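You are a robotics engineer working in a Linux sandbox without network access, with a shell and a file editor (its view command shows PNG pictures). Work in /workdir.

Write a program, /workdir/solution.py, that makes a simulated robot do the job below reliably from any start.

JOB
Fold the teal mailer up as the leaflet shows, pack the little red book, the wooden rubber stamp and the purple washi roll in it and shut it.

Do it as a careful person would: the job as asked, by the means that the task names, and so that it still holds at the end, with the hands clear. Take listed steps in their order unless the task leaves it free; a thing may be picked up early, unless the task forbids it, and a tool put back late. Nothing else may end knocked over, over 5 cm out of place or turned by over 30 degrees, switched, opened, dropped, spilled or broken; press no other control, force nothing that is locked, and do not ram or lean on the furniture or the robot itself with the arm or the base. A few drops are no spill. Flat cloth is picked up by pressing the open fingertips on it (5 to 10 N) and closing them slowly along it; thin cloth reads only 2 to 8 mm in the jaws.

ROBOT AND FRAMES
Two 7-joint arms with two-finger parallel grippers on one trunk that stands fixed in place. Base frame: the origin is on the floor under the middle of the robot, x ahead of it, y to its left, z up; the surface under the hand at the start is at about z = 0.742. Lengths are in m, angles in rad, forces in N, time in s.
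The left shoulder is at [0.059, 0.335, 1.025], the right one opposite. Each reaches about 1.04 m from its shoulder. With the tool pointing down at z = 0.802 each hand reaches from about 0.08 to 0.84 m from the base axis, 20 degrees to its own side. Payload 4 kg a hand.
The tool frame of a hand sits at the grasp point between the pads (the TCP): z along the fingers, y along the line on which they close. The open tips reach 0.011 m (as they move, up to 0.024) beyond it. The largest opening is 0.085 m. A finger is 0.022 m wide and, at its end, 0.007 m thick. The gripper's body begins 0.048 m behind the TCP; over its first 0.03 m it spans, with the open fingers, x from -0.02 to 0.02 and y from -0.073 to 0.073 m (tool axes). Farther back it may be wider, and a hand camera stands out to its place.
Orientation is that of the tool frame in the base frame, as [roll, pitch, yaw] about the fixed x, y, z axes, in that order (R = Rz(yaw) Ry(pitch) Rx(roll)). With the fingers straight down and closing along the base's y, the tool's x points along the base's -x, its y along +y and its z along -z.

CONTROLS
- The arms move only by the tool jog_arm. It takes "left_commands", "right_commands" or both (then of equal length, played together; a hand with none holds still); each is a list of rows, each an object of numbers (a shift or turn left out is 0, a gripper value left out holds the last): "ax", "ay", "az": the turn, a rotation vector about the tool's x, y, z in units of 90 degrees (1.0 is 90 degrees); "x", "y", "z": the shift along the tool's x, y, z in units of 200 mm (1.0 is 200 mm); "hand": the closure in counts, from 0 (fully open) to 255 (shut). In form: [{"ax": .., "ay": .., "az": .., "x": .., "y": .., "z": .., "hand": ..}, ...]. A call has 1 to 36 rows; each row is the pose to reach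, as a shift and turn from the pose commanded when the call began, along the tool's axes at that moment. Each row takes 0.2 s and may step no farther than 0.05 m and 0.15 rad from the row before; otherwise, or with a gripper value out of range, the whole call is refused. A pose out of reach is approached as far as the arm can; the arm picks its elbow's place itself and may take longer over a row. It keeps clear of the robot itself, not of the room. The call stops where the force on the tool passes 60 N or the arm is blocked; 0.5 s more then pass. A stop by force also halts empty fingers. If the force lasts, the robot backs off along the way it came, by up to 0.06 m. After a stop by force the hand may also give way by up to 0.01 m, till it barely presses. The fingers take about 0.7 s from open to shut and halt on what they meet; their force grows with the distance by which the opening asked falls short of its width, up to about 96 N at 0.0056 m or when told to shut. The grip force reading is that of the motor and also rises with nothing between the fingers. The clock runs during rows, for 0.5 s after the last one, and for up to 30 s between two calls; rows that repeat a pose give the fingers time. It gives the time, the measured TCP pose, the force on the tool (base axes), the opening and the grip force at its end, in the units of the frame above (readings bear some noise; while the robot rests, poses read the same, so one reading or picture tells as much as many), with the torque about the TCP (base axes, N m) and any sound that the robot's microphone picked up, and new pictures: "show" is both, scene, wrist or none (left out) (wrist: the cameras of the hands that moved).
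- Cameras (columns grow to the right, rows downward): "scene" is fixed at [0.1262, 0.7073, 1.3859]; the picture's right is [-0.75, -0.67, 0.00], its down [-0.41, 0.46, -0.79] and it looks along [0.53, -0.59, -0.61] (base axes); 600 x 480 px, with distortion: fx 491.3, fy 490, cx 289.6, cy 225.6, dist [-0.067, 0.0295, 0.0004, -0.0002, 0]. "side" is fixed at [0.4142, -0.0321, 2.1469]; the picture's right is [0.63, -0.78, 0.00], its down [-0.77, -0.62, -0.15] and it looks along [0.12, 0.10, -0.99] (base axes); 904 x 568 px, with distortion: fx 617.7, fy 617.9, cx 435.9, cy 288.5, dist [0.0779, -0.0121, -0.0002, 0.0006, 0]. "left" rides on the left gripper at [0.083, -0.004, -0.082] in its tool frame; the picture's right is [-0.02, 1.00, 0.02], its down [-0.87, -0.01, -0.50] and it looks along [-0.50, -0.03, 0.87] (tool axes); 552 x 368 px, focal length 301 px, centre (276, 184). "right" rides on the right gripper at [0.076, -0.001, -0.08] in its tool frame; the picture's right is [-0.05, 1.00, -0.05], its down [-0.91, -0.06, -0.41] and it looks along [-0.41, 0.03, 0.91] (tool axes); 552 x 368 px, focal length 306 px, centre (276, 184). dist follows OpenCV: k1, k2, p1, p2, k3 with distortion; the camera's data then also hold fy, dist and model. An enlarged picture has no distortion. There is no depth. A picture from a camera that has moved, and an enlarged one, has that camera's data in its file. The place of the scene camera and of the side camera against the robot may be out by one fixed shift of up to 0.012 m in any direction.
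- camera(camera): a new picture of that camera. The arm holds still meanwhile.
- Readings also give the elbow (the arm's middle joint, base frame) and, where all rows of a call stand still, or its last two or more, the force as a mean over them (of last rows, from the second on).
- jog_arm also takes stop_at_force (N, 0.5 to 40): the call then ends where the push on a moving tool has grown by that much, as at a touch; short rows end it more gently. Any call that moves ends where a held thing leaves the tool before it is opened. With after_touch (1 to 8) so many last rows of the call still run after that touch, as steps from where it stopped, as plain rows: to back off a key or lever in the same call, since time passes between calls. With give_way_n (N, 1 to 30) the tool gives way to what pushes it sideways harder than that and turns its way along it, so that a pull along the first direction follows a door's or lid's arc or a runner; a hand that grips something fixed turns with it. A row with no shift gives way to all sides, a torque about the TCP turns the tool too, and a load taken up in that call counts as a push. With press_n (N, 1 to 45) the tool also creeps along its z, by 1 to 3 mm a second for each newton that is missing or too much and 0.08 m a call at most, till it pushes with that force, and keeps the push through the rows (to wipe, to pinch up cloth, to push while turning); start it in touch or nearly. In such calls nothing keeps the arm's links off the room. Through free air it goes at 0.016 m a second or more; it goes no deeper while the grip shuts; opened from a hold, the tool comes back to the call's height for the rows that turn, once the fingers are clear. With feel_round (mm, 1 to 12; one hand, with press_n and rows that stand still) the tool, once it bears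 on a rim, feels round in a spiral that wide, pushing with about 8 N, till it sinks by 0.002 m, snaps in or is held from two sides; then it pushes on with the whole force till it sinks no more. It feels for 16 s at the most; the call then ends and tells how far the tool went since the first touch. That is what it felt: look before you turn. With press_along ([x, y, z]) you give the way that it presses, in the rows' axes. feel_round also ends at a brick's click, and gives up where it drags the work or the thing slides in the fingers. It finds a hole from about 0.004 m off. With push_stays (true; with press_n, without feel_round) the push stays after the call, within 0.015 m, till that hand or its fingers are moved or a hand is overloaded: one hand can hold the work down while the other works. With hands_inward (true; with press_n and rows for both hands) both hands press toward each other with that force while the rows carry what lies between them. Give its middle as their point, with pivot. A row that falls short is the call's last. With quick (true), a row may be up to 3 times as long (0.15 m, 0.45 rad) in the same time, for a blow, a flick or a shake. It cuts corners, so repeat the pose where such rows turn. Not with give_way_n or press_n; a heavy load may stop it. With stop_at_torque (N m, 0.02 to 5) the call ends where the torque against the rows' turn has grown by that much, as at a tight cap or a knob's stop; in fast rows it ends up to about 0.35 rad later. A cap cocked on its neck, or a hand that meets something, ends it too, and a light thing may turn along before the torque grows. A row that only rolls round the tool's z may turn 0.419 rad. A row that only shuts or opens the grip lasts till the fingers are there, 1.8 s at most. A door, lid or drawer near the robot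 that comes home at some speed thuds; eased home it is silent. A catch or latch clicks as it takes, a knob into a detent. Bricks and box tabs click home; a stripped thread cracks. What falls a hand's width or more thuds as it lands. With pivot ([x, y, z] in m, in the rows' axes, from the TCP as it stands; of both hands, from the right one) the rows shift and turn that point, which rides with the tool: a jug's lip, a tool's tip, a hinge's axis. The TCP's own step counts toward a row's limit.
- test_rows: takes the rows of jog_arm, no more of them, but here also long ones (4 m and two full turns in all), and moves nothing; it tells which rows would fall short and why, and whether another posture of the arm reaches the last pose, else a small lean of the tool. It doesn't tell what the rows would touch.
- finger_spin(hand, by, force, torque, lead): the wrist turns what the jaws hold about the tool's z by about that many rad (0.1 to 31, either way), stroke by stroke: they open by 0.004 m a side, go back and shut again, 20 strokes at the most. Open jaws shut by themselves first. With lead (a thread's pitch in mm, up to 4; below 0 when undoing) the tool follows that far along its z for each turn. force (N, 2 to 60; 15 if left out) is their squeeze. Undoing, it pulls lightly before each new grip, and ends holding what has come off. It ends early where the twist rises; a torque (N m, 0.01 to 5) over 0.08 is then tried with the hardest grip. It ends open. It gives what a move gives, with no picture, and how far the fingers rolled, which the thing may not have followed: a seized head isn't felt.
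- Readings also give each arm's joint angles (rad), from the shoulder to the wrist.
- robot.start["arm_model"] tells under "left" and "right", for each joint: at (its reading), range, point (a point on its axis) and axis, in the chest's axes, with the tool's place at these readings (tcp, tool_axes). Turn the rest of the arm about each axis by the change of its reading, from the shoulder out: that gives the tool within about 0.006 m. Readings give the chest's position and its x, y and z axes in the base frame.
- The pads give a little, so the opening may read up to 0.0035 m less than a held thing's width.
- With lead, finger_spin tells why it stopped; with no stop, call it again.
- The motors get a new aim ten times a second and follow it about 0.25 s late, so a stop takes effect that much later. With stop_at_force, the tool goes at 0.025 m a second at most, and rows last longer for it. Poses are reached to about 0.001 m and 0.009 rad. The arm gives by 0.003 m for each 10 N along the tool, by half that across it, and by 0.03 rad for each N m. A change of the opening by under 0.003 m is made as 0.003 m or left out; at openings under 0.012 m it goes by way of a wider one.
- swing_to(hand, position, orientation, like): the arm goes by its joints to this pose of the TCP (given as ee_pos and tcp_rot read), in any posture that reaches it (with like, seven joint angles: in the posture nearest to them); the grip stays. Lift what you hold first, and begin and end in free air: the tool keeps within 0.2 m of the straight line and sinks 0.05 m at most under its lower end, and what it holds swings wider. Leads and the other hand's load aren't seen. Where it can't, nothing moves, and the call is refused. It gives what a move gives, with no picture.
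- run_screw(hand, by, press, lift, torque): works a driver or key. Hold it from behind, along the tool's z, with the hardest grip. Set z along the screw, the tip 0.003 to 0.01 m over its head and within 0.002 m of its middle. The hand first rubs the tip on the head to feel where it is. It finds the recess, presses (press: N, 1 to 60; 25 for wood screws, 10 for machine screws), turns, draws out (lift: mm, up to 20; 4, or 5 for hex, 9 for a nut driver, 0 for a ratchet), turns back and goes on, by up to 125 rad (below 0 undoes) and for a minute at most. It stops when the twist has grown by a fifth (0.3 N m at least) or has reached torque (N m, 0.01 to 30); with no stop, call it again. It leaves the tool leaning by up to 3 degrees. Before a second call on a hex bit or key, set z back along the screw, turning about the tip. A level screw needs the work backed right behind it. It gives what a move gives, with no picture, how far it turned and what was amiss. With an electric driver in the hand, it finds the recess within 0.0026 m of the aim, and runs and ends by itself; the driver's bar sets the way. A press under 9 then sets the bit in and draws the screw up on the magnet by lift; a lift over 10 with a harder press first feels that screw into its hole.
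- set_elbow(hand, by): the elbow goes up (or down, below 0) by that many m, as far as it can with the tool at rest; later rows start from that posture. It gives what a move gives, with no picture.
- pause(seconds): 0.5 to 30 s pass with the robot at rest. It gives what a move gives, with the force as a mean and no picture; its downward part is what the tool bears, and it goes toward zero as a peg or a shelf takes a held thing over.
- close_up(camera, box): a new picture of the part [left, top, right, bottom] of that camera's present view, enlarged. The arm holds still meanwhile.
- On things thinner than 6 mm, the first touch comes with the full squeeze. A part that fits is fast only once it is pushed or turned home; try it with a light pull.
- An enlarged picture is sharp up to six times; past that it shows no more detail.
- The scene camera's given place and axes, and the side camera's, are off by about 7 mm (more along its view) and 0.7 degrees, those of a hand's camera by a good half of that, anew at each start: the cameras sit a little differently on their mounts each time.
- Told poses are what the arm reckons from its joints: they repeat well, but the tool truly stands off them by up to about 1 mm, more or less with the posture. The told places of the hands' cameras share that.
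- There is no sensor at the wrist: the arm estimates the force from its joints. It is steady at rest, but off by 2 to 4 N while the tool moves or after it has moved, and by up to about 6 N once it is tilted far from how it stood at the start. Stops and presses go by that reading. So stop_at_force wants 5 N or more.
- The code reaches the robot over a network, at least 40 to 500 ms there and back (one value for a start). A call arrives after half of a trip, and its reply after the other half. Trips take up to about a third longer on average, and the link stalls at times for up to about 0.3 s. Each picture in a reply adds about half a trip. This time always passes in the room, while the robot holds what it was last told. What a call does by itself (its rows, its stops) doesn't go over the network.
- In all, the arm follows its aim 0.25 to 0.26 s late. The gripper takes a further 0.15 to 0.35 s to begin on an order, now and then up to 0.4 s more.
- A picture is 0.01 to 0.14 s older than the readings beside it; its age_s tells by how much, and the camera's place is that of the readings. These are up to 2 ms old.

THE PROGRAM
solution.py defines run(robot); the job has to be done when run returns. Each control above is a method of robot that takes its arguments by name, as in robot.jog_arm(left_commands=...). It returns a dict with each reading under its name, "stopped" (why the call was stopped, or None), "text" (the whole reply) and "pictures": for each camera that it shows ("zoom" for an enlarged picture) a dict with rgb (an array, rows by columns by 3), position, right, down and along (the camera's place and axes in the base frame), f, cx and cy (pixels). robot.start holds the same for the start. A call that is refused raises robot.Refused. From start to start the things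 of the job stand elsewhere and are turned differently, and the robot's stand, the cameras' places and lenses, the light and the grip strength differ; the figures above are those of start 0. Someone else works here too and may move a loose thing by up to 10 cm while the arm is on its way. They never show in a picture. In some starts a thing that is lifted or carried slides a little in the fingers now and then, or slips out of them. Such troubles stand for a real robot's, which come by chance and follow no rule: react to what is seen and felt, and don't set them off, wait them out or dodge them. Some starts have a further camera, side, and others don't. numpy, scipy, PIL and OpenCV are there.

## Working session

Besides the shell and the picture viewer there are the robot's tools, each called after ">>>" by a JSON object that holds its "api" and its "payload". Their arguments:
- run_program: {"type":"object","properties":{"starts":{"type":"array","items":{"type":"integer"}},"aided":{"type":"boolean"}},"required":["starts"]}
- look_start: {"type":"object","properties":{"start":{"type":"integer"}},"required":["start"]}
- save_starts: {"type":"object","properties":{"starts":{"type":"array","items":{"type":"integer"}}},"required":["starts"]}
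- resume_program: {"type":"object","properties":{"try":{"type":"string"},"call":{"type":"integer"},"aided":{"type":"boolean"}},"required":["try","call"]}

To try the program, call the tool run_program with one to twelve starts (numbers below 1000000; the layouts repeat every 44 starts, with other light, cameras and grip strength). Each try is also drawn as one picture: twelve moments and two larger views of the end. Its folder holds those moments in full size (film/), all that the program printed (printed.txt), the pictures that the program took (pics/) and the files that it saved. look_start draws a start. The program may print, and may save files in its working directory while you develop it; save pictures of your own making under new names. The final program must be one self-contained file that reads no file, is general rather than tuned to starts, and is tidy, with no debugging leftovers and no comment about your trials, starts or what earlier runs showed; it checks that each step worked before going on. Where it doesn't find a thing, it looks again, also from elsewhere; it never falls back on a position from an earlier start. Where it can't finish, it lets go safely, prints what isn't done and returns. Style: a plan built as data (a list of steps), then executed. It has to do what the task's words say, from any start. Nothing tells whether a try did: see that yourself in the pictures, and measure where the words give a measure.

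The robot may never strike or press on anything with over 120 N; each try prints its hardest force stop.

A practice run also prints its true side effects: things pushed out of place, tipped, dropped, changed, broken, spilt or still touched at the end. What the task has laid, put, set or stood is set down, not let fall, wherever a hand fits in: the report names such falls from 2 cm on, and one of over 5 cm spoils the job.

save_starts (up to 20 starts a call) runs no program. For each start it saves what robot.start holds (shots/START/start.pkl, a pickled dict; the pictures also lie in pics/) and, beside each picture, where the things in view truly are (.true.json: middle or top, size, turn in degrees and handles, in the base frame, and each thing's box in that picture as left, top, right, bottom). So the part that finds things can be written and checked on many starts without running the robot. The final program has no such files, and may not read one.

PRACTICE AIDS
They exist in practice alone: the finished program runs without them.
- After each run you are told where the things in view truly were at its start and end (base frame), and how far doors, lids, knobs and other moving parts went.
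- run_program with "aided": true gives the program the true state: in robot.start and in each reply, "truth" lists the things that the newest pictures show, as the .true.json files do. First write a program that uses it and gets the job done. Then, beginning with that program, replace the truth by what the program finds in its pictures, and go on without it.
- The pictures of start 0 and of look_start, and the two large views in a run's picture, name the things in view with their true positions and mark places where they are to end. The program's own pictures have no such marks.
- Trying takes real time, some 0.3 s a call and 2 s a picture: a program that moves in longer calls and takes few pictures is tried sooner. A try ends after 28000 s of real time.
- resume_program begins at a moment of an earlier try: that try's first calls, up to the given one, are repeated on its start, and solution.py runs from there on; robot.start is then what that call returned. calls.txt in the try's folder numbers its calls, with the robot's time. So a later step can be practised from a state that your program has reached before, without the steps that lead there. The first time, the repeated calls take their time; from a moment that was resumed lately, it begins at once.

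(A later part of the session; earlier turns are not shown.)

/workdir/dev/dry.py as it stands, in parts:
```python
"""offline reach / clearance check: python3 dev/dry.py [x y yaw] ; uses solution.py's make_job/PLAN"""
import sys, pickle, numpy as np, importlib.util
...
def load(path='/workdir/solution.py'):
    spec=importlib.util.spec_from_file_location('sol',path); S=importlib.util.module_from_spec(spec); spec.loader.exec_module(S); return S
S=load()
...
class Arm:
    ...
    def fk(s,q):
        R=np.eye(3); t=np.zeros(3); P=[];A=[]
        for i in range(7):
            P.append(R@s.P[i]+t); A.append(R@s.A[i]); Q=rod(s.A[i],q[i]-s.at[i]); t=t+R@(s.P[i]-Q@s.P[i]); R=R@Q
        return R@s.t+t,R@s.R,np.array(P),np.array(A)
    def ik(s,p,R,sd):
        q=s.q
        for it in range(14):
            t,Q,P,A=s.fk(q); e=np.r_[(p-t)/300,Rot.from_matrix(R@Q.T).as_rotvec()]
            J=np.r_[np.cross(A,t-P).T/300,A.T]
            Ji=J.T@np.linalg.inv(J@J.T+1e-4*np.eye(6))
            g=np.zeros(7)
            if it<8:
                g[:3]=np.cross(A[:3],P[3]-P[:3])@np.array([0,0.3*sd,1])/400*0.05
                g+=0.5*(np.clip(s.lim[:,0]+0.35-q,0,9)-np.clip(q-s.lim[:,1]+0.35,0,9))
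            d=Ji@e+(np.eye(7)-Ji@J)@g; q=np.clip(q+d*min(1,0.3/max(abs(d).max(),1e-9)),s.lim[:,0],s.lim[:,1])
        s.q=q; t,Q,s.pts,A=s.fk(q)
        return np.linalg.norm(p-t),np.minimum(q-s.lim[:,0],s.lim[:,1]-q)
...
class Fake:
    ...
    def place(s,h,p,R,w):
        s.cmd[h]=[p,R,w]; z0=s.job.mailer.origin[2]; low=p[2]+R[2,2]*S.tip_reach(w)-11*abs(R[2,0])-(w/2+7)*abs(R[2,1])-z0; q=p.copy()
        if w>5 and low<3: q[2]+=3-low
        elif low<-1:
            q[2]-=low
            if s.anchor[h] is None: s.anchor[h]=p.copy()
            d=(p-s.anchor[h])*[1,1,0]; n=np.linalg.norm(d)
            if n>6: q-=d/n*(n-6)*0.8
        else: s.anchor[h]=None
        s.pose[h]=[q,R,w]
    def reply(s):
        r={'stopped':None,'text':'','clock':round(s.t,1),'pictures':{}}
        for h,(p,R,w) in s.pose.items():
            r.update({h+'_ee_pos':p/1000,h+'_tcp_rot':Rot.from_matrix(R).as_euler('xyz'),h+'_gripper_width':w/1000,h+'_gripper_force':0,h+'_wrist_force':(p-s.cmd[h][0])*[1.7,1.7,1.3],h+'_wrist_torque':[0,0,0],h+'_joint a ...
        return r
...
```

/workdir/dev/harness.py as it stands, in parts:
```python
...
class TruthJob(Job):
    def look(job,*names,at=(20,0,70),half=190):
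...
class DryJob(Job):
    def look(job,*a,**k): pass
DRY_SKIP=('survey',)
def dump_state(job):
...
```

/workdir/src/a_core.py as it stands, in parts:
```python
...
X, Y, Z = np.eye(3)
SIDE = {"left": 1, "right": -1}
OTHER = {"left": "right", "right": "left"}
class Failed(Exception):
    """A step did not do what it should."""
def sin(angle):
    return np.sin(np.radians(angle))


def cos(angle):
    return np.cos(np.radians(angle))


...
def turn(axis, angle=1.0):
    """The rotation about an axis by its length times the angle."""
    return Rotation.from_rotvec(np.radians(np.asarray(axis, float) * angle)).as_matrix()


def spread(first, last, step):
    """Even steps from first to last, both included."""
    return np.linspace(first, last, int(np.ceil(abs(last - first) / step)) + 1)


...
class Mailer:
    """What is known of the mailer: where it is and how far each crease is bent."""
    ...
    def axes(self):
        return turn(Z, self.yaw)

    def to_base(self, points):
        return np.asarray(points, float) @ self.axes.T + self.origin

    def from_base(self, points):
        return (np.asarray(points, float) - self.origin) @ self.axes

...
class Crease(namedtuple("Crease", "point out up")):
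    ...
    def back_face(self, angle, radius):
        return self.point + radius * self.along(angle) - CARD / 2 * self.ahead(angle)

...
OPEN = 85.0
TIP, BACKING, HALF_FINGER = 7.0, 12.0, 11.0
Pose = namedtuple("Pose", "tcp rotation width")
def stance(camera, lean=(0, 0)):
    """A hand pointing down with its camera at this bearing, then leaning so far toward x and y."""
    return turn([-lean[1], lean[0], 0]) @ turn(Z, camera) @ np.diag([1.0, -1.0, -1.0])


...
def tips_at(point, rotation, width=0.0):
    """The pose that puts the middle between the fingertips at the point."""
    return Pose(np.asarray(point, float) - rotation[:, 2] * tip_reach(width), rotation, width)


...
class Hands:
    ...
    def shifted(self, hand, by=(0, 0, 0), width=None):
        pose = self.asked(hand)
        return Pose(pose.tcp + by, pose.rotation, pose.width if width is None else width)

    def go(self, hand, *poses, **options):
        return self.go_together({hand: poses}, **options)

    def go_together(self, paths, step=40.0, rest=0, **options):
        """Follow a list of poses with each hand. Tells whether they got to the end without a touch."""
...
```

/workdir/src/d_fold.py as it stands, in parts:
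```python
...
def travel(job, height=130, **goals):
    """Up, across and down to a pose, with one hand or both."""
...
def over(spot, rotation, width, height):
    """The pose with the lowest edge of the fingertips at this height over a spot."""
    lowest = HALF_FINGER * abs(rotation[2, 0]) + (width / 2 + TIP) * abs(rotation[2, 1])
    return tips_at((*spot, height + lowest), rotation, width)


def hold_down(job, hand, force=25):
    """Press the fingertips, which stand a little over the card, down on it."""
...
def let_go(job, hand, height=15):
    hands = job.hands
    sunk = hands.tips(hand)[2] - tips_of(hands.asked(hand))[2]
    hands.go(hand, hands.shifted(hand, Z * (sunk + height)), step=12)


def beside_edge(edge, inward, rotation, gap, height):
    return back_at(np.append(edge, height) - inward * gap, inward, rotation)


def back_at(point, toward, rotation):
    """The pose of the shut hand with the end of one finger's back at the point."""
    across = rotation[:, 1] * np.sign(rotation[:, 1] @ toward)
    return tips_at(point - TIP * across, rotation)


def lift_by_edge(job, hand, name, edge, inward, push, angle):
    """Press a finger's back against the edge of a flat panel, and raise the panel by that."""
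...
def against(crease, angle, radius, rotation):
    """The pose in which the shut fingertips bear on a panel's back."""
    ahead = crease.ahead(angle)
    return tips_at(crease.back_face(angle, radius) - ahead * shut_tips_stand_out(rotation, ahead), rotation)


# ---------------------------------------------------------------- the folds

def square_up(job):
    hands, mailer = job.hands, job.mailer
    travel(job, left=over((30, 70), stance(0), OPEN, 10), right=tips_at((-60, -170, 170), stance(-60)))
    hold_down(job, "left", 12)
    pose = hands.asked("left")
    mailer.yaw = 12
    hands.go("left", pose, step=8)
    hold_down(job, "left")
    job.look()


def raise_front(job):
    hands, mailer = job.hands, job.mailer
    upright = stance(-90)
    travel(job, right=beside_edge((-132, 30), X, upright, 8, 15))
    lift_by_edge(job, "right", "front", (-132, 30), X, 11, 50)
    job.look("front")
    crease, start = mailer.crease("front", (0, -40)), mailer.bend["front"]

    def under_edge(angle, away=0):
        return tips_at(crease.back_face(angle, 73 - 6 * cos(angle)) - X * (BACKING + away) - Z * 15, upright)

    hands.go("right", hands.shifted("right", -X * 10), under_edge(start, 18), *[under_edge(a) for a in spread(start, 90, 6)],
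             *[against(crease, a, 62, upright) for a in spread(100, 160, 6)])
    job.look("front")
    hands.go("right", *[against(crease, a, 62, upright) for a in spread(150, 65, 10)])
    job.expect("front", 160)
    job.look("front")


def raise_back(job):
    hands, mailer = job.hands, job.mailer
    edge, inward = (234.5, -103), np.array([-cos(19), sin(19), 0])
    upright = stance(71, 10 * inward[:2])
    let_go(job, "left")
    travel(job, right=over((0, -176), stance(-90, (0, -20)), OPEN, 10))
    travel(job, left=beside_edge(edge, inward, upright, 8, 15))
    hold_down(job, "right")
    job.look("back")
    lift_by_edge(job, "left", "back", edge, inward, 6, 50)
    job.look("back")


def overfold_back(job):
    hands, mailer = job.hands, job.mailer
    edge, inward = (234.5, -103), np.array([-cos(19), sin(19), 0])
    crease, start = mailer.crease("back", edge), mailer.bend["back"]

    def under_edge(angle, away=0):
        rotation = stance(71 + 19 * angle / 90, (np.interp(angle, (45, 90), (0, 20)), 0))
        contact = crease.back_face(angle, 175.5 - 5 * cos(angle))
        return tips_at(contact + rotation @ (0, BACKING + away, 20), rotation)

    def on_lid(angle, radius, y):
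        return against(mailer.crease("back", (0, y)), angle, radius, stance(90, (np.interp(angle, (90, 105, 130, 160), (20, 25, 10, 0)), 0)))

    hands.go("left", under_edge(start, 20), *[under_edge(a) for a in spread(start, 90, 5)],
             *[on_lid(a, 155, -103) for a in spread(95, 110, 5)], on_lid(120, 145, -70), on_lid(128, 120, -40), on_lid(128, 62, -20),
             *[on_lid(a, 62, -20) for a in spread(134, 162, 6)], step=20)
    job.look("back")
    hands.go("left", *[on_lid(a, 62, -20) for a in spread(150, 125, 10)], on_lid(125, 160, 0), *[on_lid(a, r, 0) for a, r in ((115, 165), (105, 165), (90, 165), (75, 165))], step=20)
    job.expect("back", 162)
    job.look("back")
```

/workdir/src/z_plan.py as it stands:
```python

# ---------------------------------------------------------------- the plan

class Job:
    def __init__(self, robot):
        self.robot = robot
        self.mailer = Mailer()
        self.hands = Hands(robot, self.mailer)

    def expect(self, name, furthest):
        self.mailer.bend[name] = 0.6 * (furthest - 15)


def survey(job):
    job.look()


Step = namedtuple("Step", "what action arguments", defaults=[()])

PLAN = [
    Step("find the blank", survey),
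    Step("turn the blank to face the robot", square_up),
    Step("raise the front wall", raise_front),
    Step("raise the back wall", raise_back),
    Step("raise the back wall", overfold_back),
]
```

View /tmp/a.png

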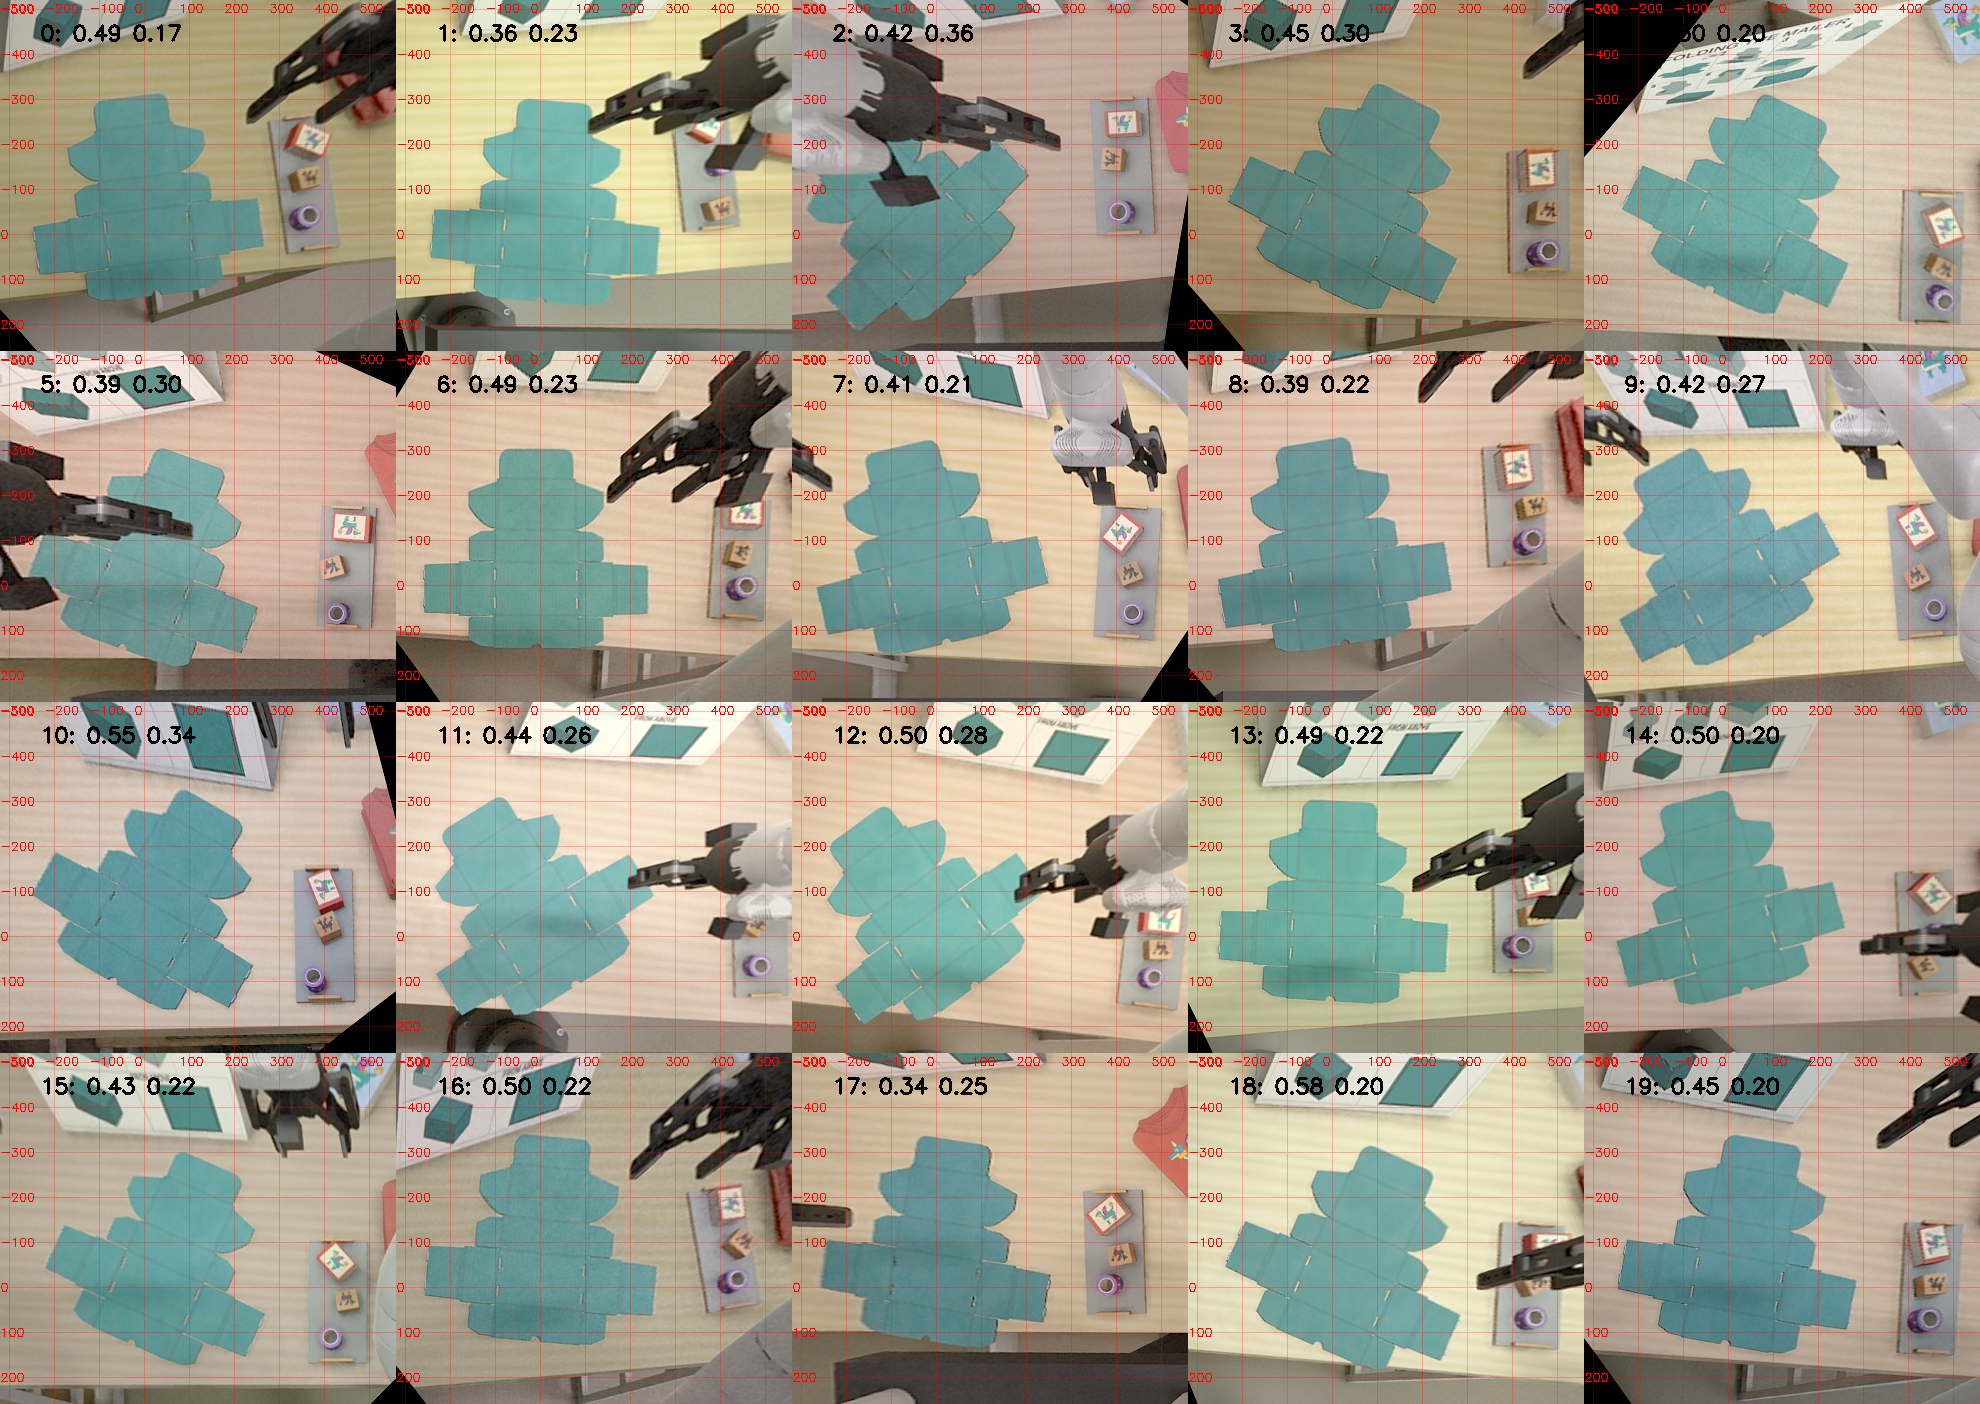

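```bash
cd /workdir && python3 - <<'E'
s=open('src/d_fold.py').read()
a=s.index('def square_up'); b=s.index('def raise_back')
s=s[:a]+'''def square_up(job):
    """Push the flat blank by its side walls till it faces the robot, at an easy reach."""
    hands, mailer = job.hands, job.mailer
    goal = np.array([np.clip(mailer.origin[0], *EASY_REACH), *mailer.origin[1:]])
    for _ in range(3):
        start, yaw = mailer.origin.copy(), mailer.yaw
        if abs(yaw) < 6 and abs(goal[0] - start[0]) < 15:
            return
        stages = [Mailer(start + (goal - start) * part, yaw * (1 - part)) for part in spread(0, 1, 0.08)]
        ready, paths = {}, {}
        for hand, s in SIDE.items():
            inward = X * np.sign(mailer.from_base(stages[1].to_base((0, 200 * s, 0)))[0])
            edge, rotation = (-55.3 * inward[0], 200 * s), stance(0)
            ready[hand] = beside_edge(edge, inward, rotation, 8, 15)
            paths[hand] = [beside_edge(edge, inward, rotation, 8, 0.3)]
            pushing = beside_edge(edge, inward, rotation, 0, 0.3)
            paths[hand] += [Pose(mailer.from_base(stage.to_base(pushing.tcp)), stance(stage.yaw - yaw), 0) for stage in stages]
            paths[hand] += [paths[hand][-1]._replace(tcp=paths[hand][-1].tcp - 5 * inward + up * Z) for up in (0, 40)]
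        travel(job, 60, **ready)
        hands.go_together(paths, step=12)
        job.look()
    raise Failed("the blank would not turn")


def raise_front(job):
    hands, mailer = job.hands, job.mailer
    upright = stance(90)
    travel(job, 60, right=over((38, -60), stance(-90, (0, -20)), 0, 10), left=beside_edge((-132, -50), X, stance(90, (5, 0)), 8, 15))
    hold_down(job, "right", 30)
    job.look("front")
    lift_by_edge(job, "left", "front", (-132, -50), X, 11, 50)
    job.look("front")
    crease, start = mailer.crease("front", (0, 50)), mailer.bend["front"]

    def under_edge(angle, away=0):
        return tips_at(crease.back_face(angle, 73 - 6 * cos(angle)) - X * (BACKING + away) - Z * 15, upright)

    hands.go("left", hands.shifted("left", -X * 10), under_edge(start, 18), *[under_edge(a) for a in spread(start, 90, 6)],
             *[against(crease, a, 62, upright) for a in spread(100, 160, 6)])
    job.look("front")
    hands.go("left", *[against(crease, a, 62, upright) for a in spread(150, 65, 10)])
    job.expect("front", 160)
    job.look("front")


'''+s[b:]
s=s.replace('''    let_go(job, "left")
    travel(job, right=over((0, -176), stance(-90, (0, -20)), OPEN, 10))
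    travel(job, left=beside_edge(edge, inward, upright, 8, 15))''','''    let_go(job, "right")
    travel(job, 100, right=over((0, -167), stance(-90, (0, -20)), OPEN, 10))
    travel(job, 100, left=beside_edge(edge, inward, upright, 8, 15))''')
s=s.replace('''    across = rotation[:, 1] * np.sign(rotation[:, 1] @ toward)
    return tips_at(point - TIP * across, rotation)''','''    x, y, _ = rotation.T @ toward
    corner = (HALF_FINGER * np.sign(x), 0, 0) if abs(x) > abs(y) else (0, TIP * np.sign(y), 0)
    return tips_at(point - rotation @ corner, rotation)''')
s=s.replace('''# ---------------------------------------------------------------- the folds
''','''# ---------------------------------------------------------------- the folds

EASY_REACH = (415, 510)

''')
open('src/d_fold.py','w').write(s)
s=open('dev/dry.py').read()
s=s.replace("if w>5 and low<3:","if (w>5 or low<-3) and low<3:")
open('dev/dry.py','w').write(s)
s=open('dev/harness.py').read()
s=s.replace("DRY_SKIP=('survey',)","DRY_SKIP=('survey','square_up')")
open('dev/harness.py','w').write(s)
E
cat > dev/d4 <<'E'
#!/bin/bash
cd /workdir; for p in "405 170 0" "405 360 -5" "520 170 5" "520 350 0"; do (python3 dev/dry.py $p $@ 2>&1 | grep -E "LIMIT|HANDS|TABLE|j6=|Error" | sed -E 's/ [a-z ]+:-?[0-9]+\([^)]*\)//g' > "/tmp/d_$p.txt") & done; wait; for p in "405 170 0" "405 360 -5" "520 170 5" "520 350 0"; do echo "-- $p"; cat "/tmp/d_$p.txt"; done
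E
chmod +x dev/d4; dev/b2; dev/d4
```

```text
-- 405 170 0
  t= 29.4 l n=28 LIMIT (0.0, 'lj4') short 25 j6=0.10
  t= 32.3 l n=10 LIMIT (0.15, 'lj4') short 0
  t= 40.2 l n=15 LIMIT (0.19, 'lj4') short 0
-- 405 360 -5
  t=  8.1 l+r n=36 LIMIT (0.02, 'lj4') short 0
  t=  9.4 l+r n= 2 LIMIT (0.0, 'lj4') short 20
  t= 14.3 l n= 5 LIMIT (0.0, 'lj4') short 24 j6=0.13
  t= 15.6 l n= 2 LIMIT (0.0, 'lj4') short 12
  t= 16.9 l n= 2 LIMIT (0.0, 'lj4') short 1
  t= 21.2 l n=17 LIMIT (0.01, 'lj4') short 0
  t= 23.1 l n= 5 LIMIT (0.0, 'lj4') short 18
  t= 29.6 l n=28 LIMIT (0.0, 'lj4') short 44 j6=0.13
  t= 32.5 l n=10 LIMIT (0.15, 'lj4') short 0
  t= 40.4 l n=15 LIMIT (0.18, 'lj4') short 0
-- 520 170 5
  t= 62.8 l n=36 LIMIT (0.0, 'lj4') short 296
  t= 68.8 l n=20 LIMIT (0.05, 'lj6') short 0
-- 520 350 0
  t= 68.6 l n=20 LIMIT (0.13, 'lj6') short 0
```

```bash
cd /workdir && python3 - <<'E'
s=open('src/d_fold.py').read()
a=s.index('EASY_REACH = '); b=s.index('def overfold_back')
s=s[:a]+'''def square_up(job):
    """Push the flat blank by two corners till it faces the robot, within easy reach and clear of the tray."""
    hands, mailer = job.hands, job.mailer
    x, y, z = mailer.origin
    goal = np.array([np.clip(x, 400, 500), max(min(y, 260), job.tray_line + 360), z])
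    for _ in range(3):
        start, yaw = mailer.origin.copy(), mailer.yaw
        if abs(yaw) < 4 and np.linalg.norm(goal - start) < 12:
            return
        stages = [Mailer(start + (goal - start) * part, yaw * (1 - part)) for part in spread(0, 1, 0.1)]
        ready, paths = {}, {}
        for hand, s in SIDE.items():
            inward = X * np.sign(stages[5].from_base(stages[6].to_base((0, 158 * s, 0)))[0])
            edge, rotation = (-60.5 * inward[0], 159 * s), stance(0, 20 * inward[:2])
            ready[hand] = beside_edge(edge + Y[:2] * 5 * s, inward, rotation, 7, 15)
            pushing = beside_edge(edge, inward, rotation, 1, 0.3)
            path = [ready[hand]._replace(tcp=ready[hand].tcp - 14.7 * Z)]
            path += [Pose(mailer.from_base(stage.to_base(pushing.tcp)), turn(Z, stage.yaw - yaw) @ rotation, 0) for stage in stages]
            paths[hand] = path + [path[-1]._replace(tcp=path[-1].tcp + 5 * (s * Y - inward) + up * Z) for up in (0, 50)]
        travel(job, 60, **ready)
        hands.go_together(paths, step=12)
        job.look()
    raise Failed("the blank would not turn")


def raise_front(job):
    hands, mailer = job.hands, job.mailer
    travel(job, 60, left=over((38, 20), stance(90, (0, 25)), 0, 10), right=beside_edge((-132, 25), X, stance(-90), 8, 15))
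    hold_down(job, "left", 30)
    job.look("front")
    lift_by_edge(job, "right", "front", (-132, 25), X, 12, 50)
    job.look("front")
    crease, start, leaning = mailer.crease("front", (0, -45)), mailer.bend["front"], stance(-90, (0, -15))

    def under_edge(angle, away=0):
        return tips_at(crease.back_face(angle, 73 - 6 * cos(angle)) - X * (BACKING + away) - Z * 15, leaning)

    hands.go("right", hands.shifted("right", -X * 10), under_edge(start, 18), *[under_edge(a) for a in spread(start, 90, 6)],
             *[against(crease, a, 62, leaning) for a in spread(100, 160, 6)])
    job.look("front")
    hands.go("right", *[against(crease, a, 62, leaning) for a in spread(150, 65, 10)])
    job.expect("front", 160)
    job.look("front")


def raise_back(job):
    hands, mailer = job.hands, job.mailer
    edge, inward = (234.5, -103), np.array([-cos(19), sin(19), 0])
    let_go(job, "left")
    travel(job, 100, right=over((0, -167), stance(-90, (0, -20)), OPEN, 10), left=beside_edge(edge, inward, stance(71), 8, 15))
    hold_down(job, "right")
    job.look("back")
    lift_by_edge(job, "left", "back", edge, inward, 6, 50)
    job.look("back")


'''+s[b:]
open('src/d_fold.py','w').write(s)
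s=open('src/z_plan.py').read()
s=s.replace('''def survey(job):
    job.look()
''','''def survey(job):
    job.look()
    job.tray_line = np.mean([job.robot.T[n]["centre"][1] for n in ("little red book", "wooden rubber stamp", "purple washi roll") if n in job.robot.T]) * 1000
''')
open('src/z_plan.py','w').write(s)
E
sed -i 's/"405 170 0" "405 360 -5" "520 170 5" "520 350 0"/"395 170 0" "395 320 -4" "510 170 4" "510 310 0"/g' dev/d4; dev/b2; dev/d4
```

```text
-- 395 170 0
-- 395 320 -4
  t=  8.1 l+r n=36 HANDS-ARMS -6 LIMIT (0.17, 'rj7') short 0
  t=  9.4 l+r n= 2 HANDS-ARMS -2 LIMIT (0.19, 'rj7') short 0
  t= 11.1 l n= 4 HANDS-ARMS 0
  t= 12.4 l n= 2 HANDS-ARMS -1
  t= 14.3 r n= 5 HANDS-ARMS 1
  t= 15.6 r n= 2 HANDS-ARMS 12
  t= 16.9 r n= 2 HANDS-ARMS 16
  t= 21.2 r n=17 HANDS-ARMS 7
  t= 23.1 r n= 5 HANDS-ARMS -17
  t= 29.6 r n=28 HANDS-ARMS -24
-- 510 170 4
  t= 37.3 l+r n=12 LIMIT (0.0, 'lj4') short 263
  t= 42.2 l n= 5 LIMIT (0.0, 'lj4') short 283
  t= 43.5 l n= 2 LIMIT (0.0, 'lj4') short 69
  t= 44.6 l n= 1 LIMIT (0.0, 'lj4') short 40
  t= 48.9 l n=17 LIMIT (0.0, 'lj4') short 55
  t= 51.6 l n= 9 LIMIT (0.0, 'lj4') short 162
  t= 59.7 l n=36 LIMIT (0.0, 'lj4') short 183
  t= 65.7 l n=20 LIMIT (0.12, 'lj6') short 0
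-- 510 310 0
  t=  8.1 l+r n=36 LIMIT (0.0, 'rj4') short 133
  t=  9.2 l+r n= 1 LIMIT (0.1, 'rj4') short 0
  t= 14.1 r n= 5 LIMIT (0.06, 'rj4') short 0
  t= 15.4 r n= 2 LIMIT (0.0, 'rj4') short 33
  t= 16.7 r n= 2 LIMIT (0.0, 'rj4') short 26
  t= 21.0 r n=17 LIMIT (0.0, 'rj4') short 189
  t= 22.9 r n= 5 LIMIT (0.0, 'rj4') short 69
  t= 29.4 r n=28 HANDS-ARMS 36 LIMIT (0.17, 'rj6') short 0
  t= 65.5 l n=20 LIMIT (0.18, 'lj6') short 0
```

```bash
cd /workdir && python3 - <<'E'
s=open('/workdir/dev/dry.py').read()
s=s.replace("J@J.T+1e-4*np.eye(6)","J@J.T+2e-3*np.eye(6)").replace("                g+=0.5*(np.clip(s.lim[:,0]+0.35-q,0,9)-np.clip(q-s.lim[:,1]+0.35,0,9))","                g+=0.3*(np.clip(s.lim[:,0]+0.2-q,0,9)-np.clip(q-s.lim[:,1]+0.2,0,9))*[1,1,1,0,1,1,1]")
s=s.replace("q=np.clip(q+d*min(1,0.3/max(abs(d).max(),1e-9)),s.lim[:,0],s.lim[:,1])","q=np.clip(q+d*min(1,0.15/max(abs(d).max(),1e-9)),s.lim[:,0],s.lim[:,1]); q[3]=max(q[3],0.2)")
open('/workdir/dev/dry.py','w').write(s)
import sys; sys.path.insert(0,'dev')
from dry import *
st=pickle.load(open('runs/016_start16/state_02.pkl','rb')); r=st['reading']; f=Fake(16); M=S.Mailer(); M.__dict__.update(st['mailer'])
for h in S.SIDE: f.arm[h].q=np.array(r[h+'_joint angles'])
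for k in range(3): print(f.arm['right'].ik(M.to_base([-133,-7.8,137.5+24]),M.axes@S.stance(-85),-1)[0])
sk={}
for h,a in f.arm.items():
    t,Q,P,_=a.fk(a.q); sk[h]=(np.vstack([np.linspace(P[1],P[3],12),np.linspace(P[3],P[5],16)]),np.linspace(P[5],t-Q[:,2]*150,8)); print(P[[1,3,5]])
print([np.linalg.norm(sk[h][0][:,None]-np.vstack(sk[S.OTHER[h]])[None],axis=2).min()-110 for h in sk])
E
dev/d4
```

```text
3.738292218135344e-12
3.740020508666016e-12
3.752096252062358e-12
[[  60.5  335.5 1024.8]
 [ 346.   306.5 1332.4]
 [ 511.4  299.6 1065.1]]
[[  64.8 -332.1 1024.8]
 [ 196.4  -38.1 1295.5]
 [ 362.2  216.5 1214.2]]
[np.float64(-9.676336395262027), np.float64(-9.676336395262027)]
-- 395 170 0
  t= 29.4 r n=28 LIMIT (0.19, 'rj7') short 0
-- 395 320 -4
  t=  8.1 l+r n=36 HANDS-ARMS -6 LIMIT (0.15, 'rj7') short 0
  t=  9.4 l+r n= 2 HANDS-ARMS -2 LIMIT (0.16, 'rj7') short 0
  t= 11.1 l n= 4 HANDS-ARMS 1
  t= 12.4 l n= 2 HANDS-ARMS -1
  t= 14.3 r n= 5 HANDS-ARMS 2 LIMIT (0.16, 'rj7') short 0
  t= 15.6 r n= 2 HANDS-ARMS 13 LIMIT (0.18, 'rj7') short 0
  t= 16.9 r n= 2 HANDS-ARMS 18 LIMIT (0.18, 'rj7') short 0
  t= 21.2 r n=17 HANDS-ARMS 7 LIMIT (0.18, 'rj7') short 0
  t= 23.1 r n= 5 HANDS-ARMS -17 LIMIT (0.15, 'rj7') short 0
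  t= 29.6 r n=28 HANDS-ARMS -24 LIMIT (0.14, 'rj7') short 0
-- 510 170 4
  t= 37.3 l+r n=12 LIMIT (0.0, 'lj6') short 228
  t= 42.2 l n= 5 LIMIT (0.17, 'lj4') short 167
  t= 43.5 l n= 2 LIMIT (0.17, 'lj4') short 88
  t= 44.6 l n= 1 LIMIT (0.17, 'lj4') short 49
  t= 48.9 l n=17 LIMIT (0.17, 'lj4') short 56
  t= 51.6 l n= 9 LIMIT (0.0, 'lj6') short 242
  t= 59.7 l n=36 LIMIT (0.0, 'lj6') short 235
  t= 65.7 l n=20 LIMIT (0.12, 'lj6') short 0
-- 510 310 0
  t=  8.1 l+r n=36 LIMIT (0.17, 'rj4') short 62
  t=  9.2 l+r n= 1 LIMIT (0.17, 'rj4') short 18
  t= 14.1 r n= 5 LIMIT (0.17, 'rj4') short 25
  t= 15.4 r n= 2 LIMIT (0.17, 'rj4') short 45
  t= 16.7 r n= 2 LIMIT (0.17, 'rj4') short 64
  t= 21.0 r n=17 LIMIT (0.17, 'rj4') short 146
  t= 22.9 r n= 5 LIMIT (0.17, 'rj4') short 118
  t= 29.4 r n=28 HANDS-ARMS 36
  t= 65.5 l n=20 LIMIT (0.18, 'lj6') short 0
```

```bash
cd /workdir && sed -i 's/"395 170 0" "395 320 -4" "510 170 4" "510 310 0"/"410 170 20" "410 320 17" "500 170 17" "490 310 20"/g' dev/d4; python3 - <<'E'
s=open('src/d_fold.py').read()
s=s.replace("np.clip(x, 400, 500)","np.clip(x, 415, 490)").replace("start, yaw = mailer.origin.copy(), mailer.yaw\n        if abs(yaw) < 4","start, yaw = mailer.origin.copy(), mailer.yaw\n        if abs(FACING - yaw) < 3").replace("yaw * (1 - part))","yaw + (FACING - yaw) * part)")
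s=s.replace("def square_up","FACING = 20\n\n\ndef square_up")
open('src/d_fold.py','w').write(s)
E
dev/b2; dev/d4; python3 dev/dry.py 450 230 20
```

```text
-- 410 170 20
  t= 11.5 l n= 4 j6=0.12
  t= 12.8 l n= 2 j6=0.07
  t= 34.4 l n= 3 j6=0.14
-- 410 320 17
  t=  9.8 l+r n= 4 HANDS-ARMS 38
  t= 23.5 r n= 5 HANDS-ARMS 37
  t= 30.0 r n=28 HANDS-ARMS 32
-- 500 170 17
  t= 37.7 l+r n=12 LIMIT (0.13, 'lj6') short 146
  t= 42.6 l n= 5 LIMIT (0.17, 'lj4') short 43
  t= 52.0 l n= 9 LIMIT (0.14, 'lj6') short 162
  t= 60.1 l n=36 LIMIT (0.17, 'lj4') short 123
-- 490 310 20
2 raise the front wall
  t= 11.5 l n= 4 floor:-1(pad-1@1)
  t= 12.8 l n= 2 floor:1(pad-1@0)
  t= 14.7 r n= 5 front:1(pad-1@4)
  t= 16.0 r n= 2 front:-2(pad-1@0)
  t= 17.3 r n= 2 front:-3(pad-1@0)
  t= 21.6 r n=17 front:-1(pad-1@0)
  t= 30.0 r n=28 front:-4(backing-1@5)
3 raise the back wall
  t= 34.4 l n= 3 floor:1(pad-1@0)
  t= 39.4 r n= 4 right top:0(pad1@1) right inner:0(pad1@1) right outer:2(pad-1@1)
  t= 40.7 r n= 2 right outer:2(pad-1@0) right top:0(pad1@0) right inner:0(pad1@0)
  t= 42.6 l n= 5 right wing:1(pad-1@4)
  t= 43.9 l n= 2 lid:4(pad-1@0) right wing:-1(pad-1@0)
  t= 45.0 l n= 1 lid:4(pad-1@0) right wing:-2(pad-1@0)
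  t= 49.3 l n=17 lid:4(pad-1@0) right wing:3(pad-1@0)
4 raise the back wall
  t= 60.1 l n=36 right wing:-5(pad-1@3)
time 66.10000000000001
```

```bash
cd /workdir && sed -i 's/np.clip(x, 415, 490), max(min(y, 260), job.tray_line + 360)/np.clip(x, 420, 500), max(np.clip(y, 220, 260), job.tray_line + 360)/' src/d_fold.py; sed -i 's/"410 170 20" "410 320 17" "500 170 17" "490 310 20"/"410 210 20" "410 320 17" "505 215 18" "505 310 20"/g' dev/d4; dev/b2; dev/d4
```

```text
-- 410 210 20
-- 410 320 17
  t=  9.8 l+r n= 4 HANDS-ARMS 38
  t= 23.5 r n= 5 HANDS-ARMS 37
  t= 30.0 r n=28 HANDS-ARMS 32
-- 505 215 18
  t= 37.7 l+r n=12 LIMIT (0.17, 'lj4') short 101
  t= 42.6 l n= 5 LIMIT (0.19, 'lj4') short 0
  t= 52.0 l n= 9 LIMIT (0.17, 'lj4') short 110
  t= 60.1 l n=36 LIMIT (0.17, 'lj4') short 78
-- 505 310 20
  t= 37.7 l+r n=12 LIMIT (0.17, 'lj4') short 7
  t= 52.0 l n= 9 LIMIT (0.17, 'lj4') short 16
```

>>> {"api": "run_program", "payload": {"starts": [16], "aided": true}}

```text
start 16: the program ran to its end; ended at 58 s after 35 calls; force stops 0; side effects: none; picture: runs/017_start16/film.png
truly, at the start (base frame, m): teal mailer middle [0.496, 0.224, 0.745], turned -95.0 degrees; little red book middle [0.649, -0.167, 0.757], turned -172.0 degrees; teal mailer inside top [0.5, 0.224, 0.746], turned -95.0 degrees; wooden rubber stamp middle [0.567, -0.193, 0.758], turned 50.0 degrees; purple washi roll middle [0.487, -0.179, 0.758], turned -75.0 degrees; order board middle [0.565, -0.174, 0.75], turned -80.0 degrees; teal mailer front wall middle [0.402, 0.233, 0.745], turned to 0.0 degrees (shut 90.0, open 0.0); teal mailer back wall middle [0.592, 0.216, 0.745], turned to -0.0 degrees (shut 90.0, open 0.0); teal mailer left outer wall middle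 [0.509, 0.359, 0.745], turned to -0.0 degrees (shut 90.0, open 0.0); teal mailer left front ear middle [0.414, 0.354, 0.745], turned to -0.0 degrees (shut 90.0, open 0.0); teal mailer right outer wall middle [0.484, 0.09, 0.745], turned to -0.0 degrees (shut 90.0, open 0.0); teal mailer left back ear middle [0.601, 0.337, 0.745], turned to 0.0 degrees (shut 90.0, open 0.0); teal mailer right front ear middle [0.392, 0.112, 0.745], turned to -0.0 degrees (shut 90.0, open 0.0); teal mailer right back ear middle [0.579, 0.095, 0.745], turned to 0.0 degrees (shut 90.0, open 0.0); teal mailer left wall top middle [0.512, 0.399, 0.745], turned to 0.0 degrees (shut 90.0, open 0.0); folded red t-shirt middle [0.673, -0.367, 0.773]
truly, at the end (base frame, m): teal mailer middle [0.501, 0.222, 0.745], turned -71.0 degrees; little red book middle [0.649, -0.167, 0.757], turned -172.0 degrees; teal mailer inside top [0.504, 0.223, 0.747], turned -71.0 degrees; wooden rubber stamp middle [0.567, -0.193, 0.758], turned 50.0 degrees; purple washi roll middle [0.487, -0.179, 0.758], turned -75.0 degrees; teal mailer right wall top middle [0.559, 0.057, 0.745], turned to 0.0 degrees (shut 90.0, open 0.0); teal mailer right outer wall middle [0.546, 0.095, 0.745], turned to 0.1 degrees (shut 90.0, open 0.0); teal mailer right inner wall middle [0.572, 0.02, 0.745], turned to -0.0 degrees (shut 90.0, open 0.0); teal mailer right front ear middle [0.469, 0.084, 0.777], turned to -21.4 degrees (shut 90.0, open 0.0); teal mailer right lid wing middle [0.717, 0.177, 0.745], turned to 0.0 degrees (shut 90.0, open 0.0); teal mailer right back ear middle [0.63, 0.139, 0.745], turned to 0.1 degrees (shut 90.0, open 0.0); teal mailer tuck flap middle [0.764, 0.315, 0.745], turned to 0.0 degrees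 (shut 90.0, open 0.0); teal mailer lid middle [0.679, 0.285, 0.745], turned to -0.0 degrees (shut 90.0, open 0.0); teal mailer front wall middle [0.438, 0.2, 0.78], turned to 77.5 degrees (shut 90.0, open 0.0); mailer leaflet middle [0.891, 0.373, 0.876], turned -72.0 degrees; teal mailer back wall middle [0.591, 0.254, 0.745], turned to -0.0 degrees (shut 90.0, open 0.0)
truly, parts that move: teal mailer front wall turns from 90 (shut) to 0 (open) degrees: 0 at the start, 0 to 152.2 on the way, 77.5 at the end; teal mailer back wall turns from 90 (shut) to 0 (open) degrees: -0 at the start, -0 to -0 on the way, -0 at the end; teal mailer left outer wall turns from 90 (shut) to 0 (open) degrees: -0 at the start, -0 to -0 on the way, 0 at the end; teal mailer left front ear turns from 90 (shut) to 0 (open) degrees: -0 at the start, -47.4 to -0 on the way, -21.4 at the end; teal mailer right outer wall turns from 90 (shut) to 0 (open) degrees: -0 at the start, -0 to 0.1 on the way, 0.1 at the end; teal mailer left back ear turns from 90 (shut) to 0 (open) degrees: 0 at the start, 0 to 0.1 on the way, 0.1 at the end; teal mailer right front ear turns from 90 (shut) to 0 (open) degrees: -0 at the start, -47.4 to -0 on the way, -21.4 at the end; teal mailer right back ear turns from 90 (shut) to 0 (open) degrees: 0 at the start, 0 to 0.1 on the way, 0.1 at the end
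EXC
```

```bash
cd /workdir && dev/l
```

```text
017_start16
== 0 find the blank
0   LOOK moved(496.4 224.2 -5.1) z0 tilt 0 
== 1 turn the blank to face the robot
1 6s travel L(77.5 164.6 18.2) e(-0.4 0.6 -0.6) F(-0 -1 -0) w0.0 R(-78.2 -162.9 19.4) e(-0.3 1.1 0.6) F(0 1 -0) w0.0
2 11s square_up L(2.2 179.8 54.3) e(-0.6 0.4 0.2) F(-0 -1 1) w0.0 R(-3.0 -178.9 54.5) e(-0.2 0.6 0.4) F(-2 -1 -2) w0.0
5   LOOK moved(1.6 -3.4 24.4) z0 tilt 0 
== 2 raise the front wall
6 17s travel L(38.0 20.8 14.3) e(-0.1 0.7 -0.3) F(-1 -0 0) w0.0 R(-147.4 25.8 15.4) e(-0.3 0.9 0.4) F(-0 0 -0) w0.0
7 18s hold_down L(38.0 20.7 6.5) e(-0.1 0.7 10.9) F(-6 3 23) w0.0
8 19s hold_down L(38.1 20.7 6.4) e(-0.1 0.7 14.8) F(-8 4 31) w0.0
11   LOOK moved(-0.1 -0.0 -0.0) z0 tilt 0 
12 23s lift_by_edge lF(-8 4 31) R(-143.5 25.8 -0.2) e(-1.4 0.8 1.3) F(-2 0 2) w0.0
13 24s lift_by_edge lF(-8 4 31) R(-137.6 25.4 -0.2) e(-1.5 0.4 1.3) F(-3 -1 3) w0.0
14 26s lift_by_edge lF(-5 4 30) R(-135.2 25.9 -0.1) e(-4.9 1.0 1.4) F(-9 -2 4) w0.0
15 27s lift_by_edge lF(-2 4 28) R(-132.8 26.3 -0.1) e(-6.9 1.4 1.4) F(-12 -3 6) w0.0
16 28s lift_by_edge lF(-1 3 28) R(-131.6 26.6 -0.1) e(-7.8 1.7 1.4) F(-13 -2 5) w0.0
17 30s lift_by_edge lF(-0 3 28) R(-131.3 26.7 -0.1) e(-9.0 1.8 1.4) F(-14 -2 6) w0.0
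18 34s lift_by_edge lF(1 2 27) R(-108.4 26.2 51.5) e(-5.4 1.2 0.2) F(-9 -1 1) w0.0
21   LOOK moved(6.8 0.1 -0.4) z0 tilt 0 front=46
22 38s lift_by_edge lF(1 2 28) R(-148.1 25.1 32.2) e(-1.2 0.1 0.6) F(1 -0 -1) w0.0
25   LOOK moved(0.0 0.0 0.0) z0 tilt 0 front=21
26 46s raise_front lF(2 2 26) R(-7.7 -43.6 37.9) e(-4.4 1.4 9.0) F(-13 -2 12) w0.0
29   LOOK moved(0.6 -0.2 0.4) z0 tilt 0 front=152 lfe=-47 rfe=-47
30 51s raise_front lF(1 2 27) R(-101.3 -45.1 51.0) e(-0.8 -0.1 0.4) F(0 1 -0) w0.0
33   LOOK moved(0.0 0.0 0.0) z0 tilt 0 front=78 lfe=-21 rfe=-21
== 3 raise the back wall
34 54s let_go L(30.4 20.8 22.0) e(-0.3 0.8 0.4) F(0 -1 -1) w0.0
35 58s travel L(245.2 -104.2 99.4) e(-3.6 3.7 84.4) F(1 0 2) w0.0 R(-0.2 -166.6 100.3) e(-0.2 0.5 86.5) F(-1 2 -0) w85.1
   ! left hand out of reach, approached as far as the arm can: row 9 (row 9: joint 4 at its end (1 is at the shoulder); short by 0.004 m and 0.017 rad)
Traceback (most recent call last):
  File "solution.py", line 550, in run
    log(f'== {i} {PLAN[i].what}'); PLAN[i].action(job,*PLAN[i].arguments)
                                   ~~~~~~~~~~~~~~^^^^^^^^^^^^^^^^^^^^^^^^
  File "solution.py", line 405, in raise_back
    travel(job, 100, right=over((0, -167), stance(-90, (0, -20)), OPEN, 10), left=beside_edge(edge, inward, stance(71), 8, 15))
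    ~~~~~~^^^^^^^^^^^^^^^^^^^^^^^^^^^^^^^^^^^^^^^^^^^^^^^^^^^^^^^^^^^^^^^^^^^^^^^^^^^^^^^^^^^^^^^^^^^^^^^^^^^^^^^^^^^^^^^^^^^^^
  File "solution.py", line 283, in travel
    job.hands.go_together(paths)
    ~~~~~~~~~~~~~~~~~~~~~^^^^^^^
  File "solution.py", line 242, in go_together
    raise Failed("a move fell short: " + str(self.reading["stopped"] or "out of reach"))
<run_path>.Failed: a move fell short: out of reach
```

```bash
cd /workdir && python3 - <<'E'
s=open('src/d_fold.py').read()
s=s.replace('''             *[against(crease, a, 62, leaning) for a in spread(100, 160, 6)])
    job.look("front")
    hands.go("right", *[against(crease, a, 62, leaning) for a in spread(150, 65, 10)])
    job.expect("front", 160)
    job.look("front")
''','''             *[against(crease, a, 57, leaning) for a in spread(100, 175, 6)])
    job.look("front")
    hands.go("right", *[against(crease, a, 57, leaning) for a in spread(165, 65, 10)])
    job.expect("front", 160)
    job.look("front")
''')
s=s.replace("beside_edge(edge, inward, stance(71), 8, 15)","beside_edge(edge, inward, stance(71, 8 * inward[:2]), 8, 15)").replace("edge, inward, 6, 50","edge, inward, 8, 50")
s=s.replace("np.interp(angle, (45, 90), (0, 20))","np.interp(angle, (25, 60, 90), (-12, -5, 15))").replace("(90, 105, 130, 160), (20, 25, 10, 0)","(90, 105, 130, 160), (15, 20, 10, 0)")
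open('src/d_fold.py','w').write(s)
E
dev/b2 17 2; dev/d4
```

```text
resume 017_start16 call 5
-- 410 210 20
-- 410 320 17
  t=  9.8 l+r n= 4 HANDS-ARMS 38
  t= 23.5 r n= 5 HANDS-ARMS 37
  t= 30.6 r n=31 HANDS-ARMS 32
-- 505 215 18
-- 505 310 20
```

>>> {"api": "resume_program", "payload": {"try": "017_start16", "call": 5, "aided": true}}

```text
start 16: the program ran to its end; ended at 100 s after 55 calls; force stops 0; side effects: mailer right roll is still touched; picture: runs/018_start16/film.png
truly, at the start (base frame, m): teal mailer middle [0.496, 0.224, 0.745], turned -95.0 degrees; little red book middle [0.649, -0.167, 0.757], turned -172.0 degrees; teal mailer inside top [0.5, 0.224, 0.746], turned -95.0 degrees; wooden rubber stamp middle [0.567, -0.193, 0.758], turned 50.0 degrees; purple washi roll middle [0.487, -0.179, 0.758], turned -75.0 degrees; order board middle [0.565, -0.174, 0.75], turned -80.0 degrees; teal mailer front wall middle [0.402, 0.233, 0.745], turned to 0.0 degrees (shut 90.0, open 0.0); teal mailer back wall middle [0.592, 0.216, 0.745], turned to -0.0 degrees (shut 90.0, open 0.0); teal mailer left outer wall middle [0.509, 0.359, 0.745], turned to -0.0 degrees (shut 90.0, open 0.0); teal mailer left front ear middle [0.414, 0.354, 0.745], turned to -0.0 degrees (shut 90.0, open 0.0); teal mailer right outer wall middle [0.484, 0.09, 0.745], turned to -0.0 degrees (shut 90.0, open 0.0); teal mailer left back ear middle [0.601, 0.337, 0.745], turned to 0.0 degrees (shut 90.0, open 0.0); teal mailer right front ear middle [0.392, 0.112, 0.745], turned to -0.0 degrees (shut 90.0, open 0.0); teal mailer right back ear middle [0.579, 0.095, 0.745], turned to 0.0 degrees (shut 90.0, open 0.0); teal mailer left wall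 top middle [0.512, 0.399, 0.745], turned to 0.0 degrees (shut 90.0, open 0.0); folded red t-shirt middle [0.673, -0.367, 0.773]
truly, at the end (base frame, m): teal mailer middle [0.501, 0.223, 0.745], turned -69.0 degrees; little red book middle [0.649, -0.167, 0.757], turned -172.0 degrees; teal mailer inside top [0.505, 0.224, 0.747], turned -69.0 degrees; wooden rubber stamp middle [0.567, -0.193, 0.758], turned 50.0 degrees; purple washi roll middle [0.487, -0.179, 0.758], turned -75.0 degrees; teal mailer right wall top middle [0.563, 0.059, 0.745], turned to -0.2 degrees (shut 90.0, open 0.0); teal mailer right outer wall middle [0.549, 0.097, 0.745], turned to -0.1 degrees (shut 90.0, open 0.0); teal mailer right inner wall middle [0.577, 0.023, 0.745], turned to 1.0 degrees (shut 90.0, open 0.0); teal mailer right front ear middle [0.471, 0.088, 0.78], turned to -39.8 degrees (shut 90.0, open 0.0); teal mailer right back ear middle [0.632, 0.143, 0.745], turned to 0.1 degrees (shut 90.0, open 0.0); teal mailer back wall middle [0.591, 0.257, 0.745], turned to 0.1 degrees (shut 90.0, open 0.0); teal mailer front wall middle [0.446, 0.202, 0.781], turned to 89.1 degrees (shut 90.0, open 0.0); teal mailer lid middle [0.678, 0.29, 0.745], turned to 0.2 degrees (shut 90.0, open 0.0); teal mailer right lid wing middle [0.719, 0.183, 0.746], turned to 0.7 degrees (shut 90.0, open 0.0); teal mailer left back ear middle [0.546, 0.37, 0.745], turned to 0.4 degrees (shut 90.0, open 0.0); teal mailer left lid wing middle [0.638, 0.397, 0.745], turned to -0.2 degrees (shut 90.0, open 0.0)
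truly, parts that move: teal mailer front wall turns from 90 (shut) to 0 (open) degrees: 0 at the start, 0 to 161 on the way, 89.1 at the end; teal mailer back wall turns from 90 (shut) to 0 (open) degrees: -0 at the start, -0 to 0.1 on the way, 0.1 at the end; teal mailer left outer wall turns from 90 (shut) to 0 (open) degrees: -0 at the start, -0 to 0.3 on the way, 0.3 at the end; teal mailer left front ear turns from 90 (shut) to 0 (open) degrees: -0 at the start, -76.6 to -0 on the way, -39.8 at the end; teal mailer right outer wall turns from 90 (shut) to 0 (open) degrees: -0 at the start, -0.1 to 0.5 on the way, -0.1 at the end; teal mailer left back ear turns from 90 (shut) to 0 (open) degrees: 0 at the start, 0 to 0.4 on the way, 0.4 at the end; teal mailer right front ear turns from 90 (shut) to 0 (open) degrees: -0 at the start, -76.6 to -0 on the way, -39.8 at the end; teal mailer right back ear turns from 90 (shut) to 0 (open) degrees: 0 at the start, 0 to 0.1 on the way, 0.1 at the end
```

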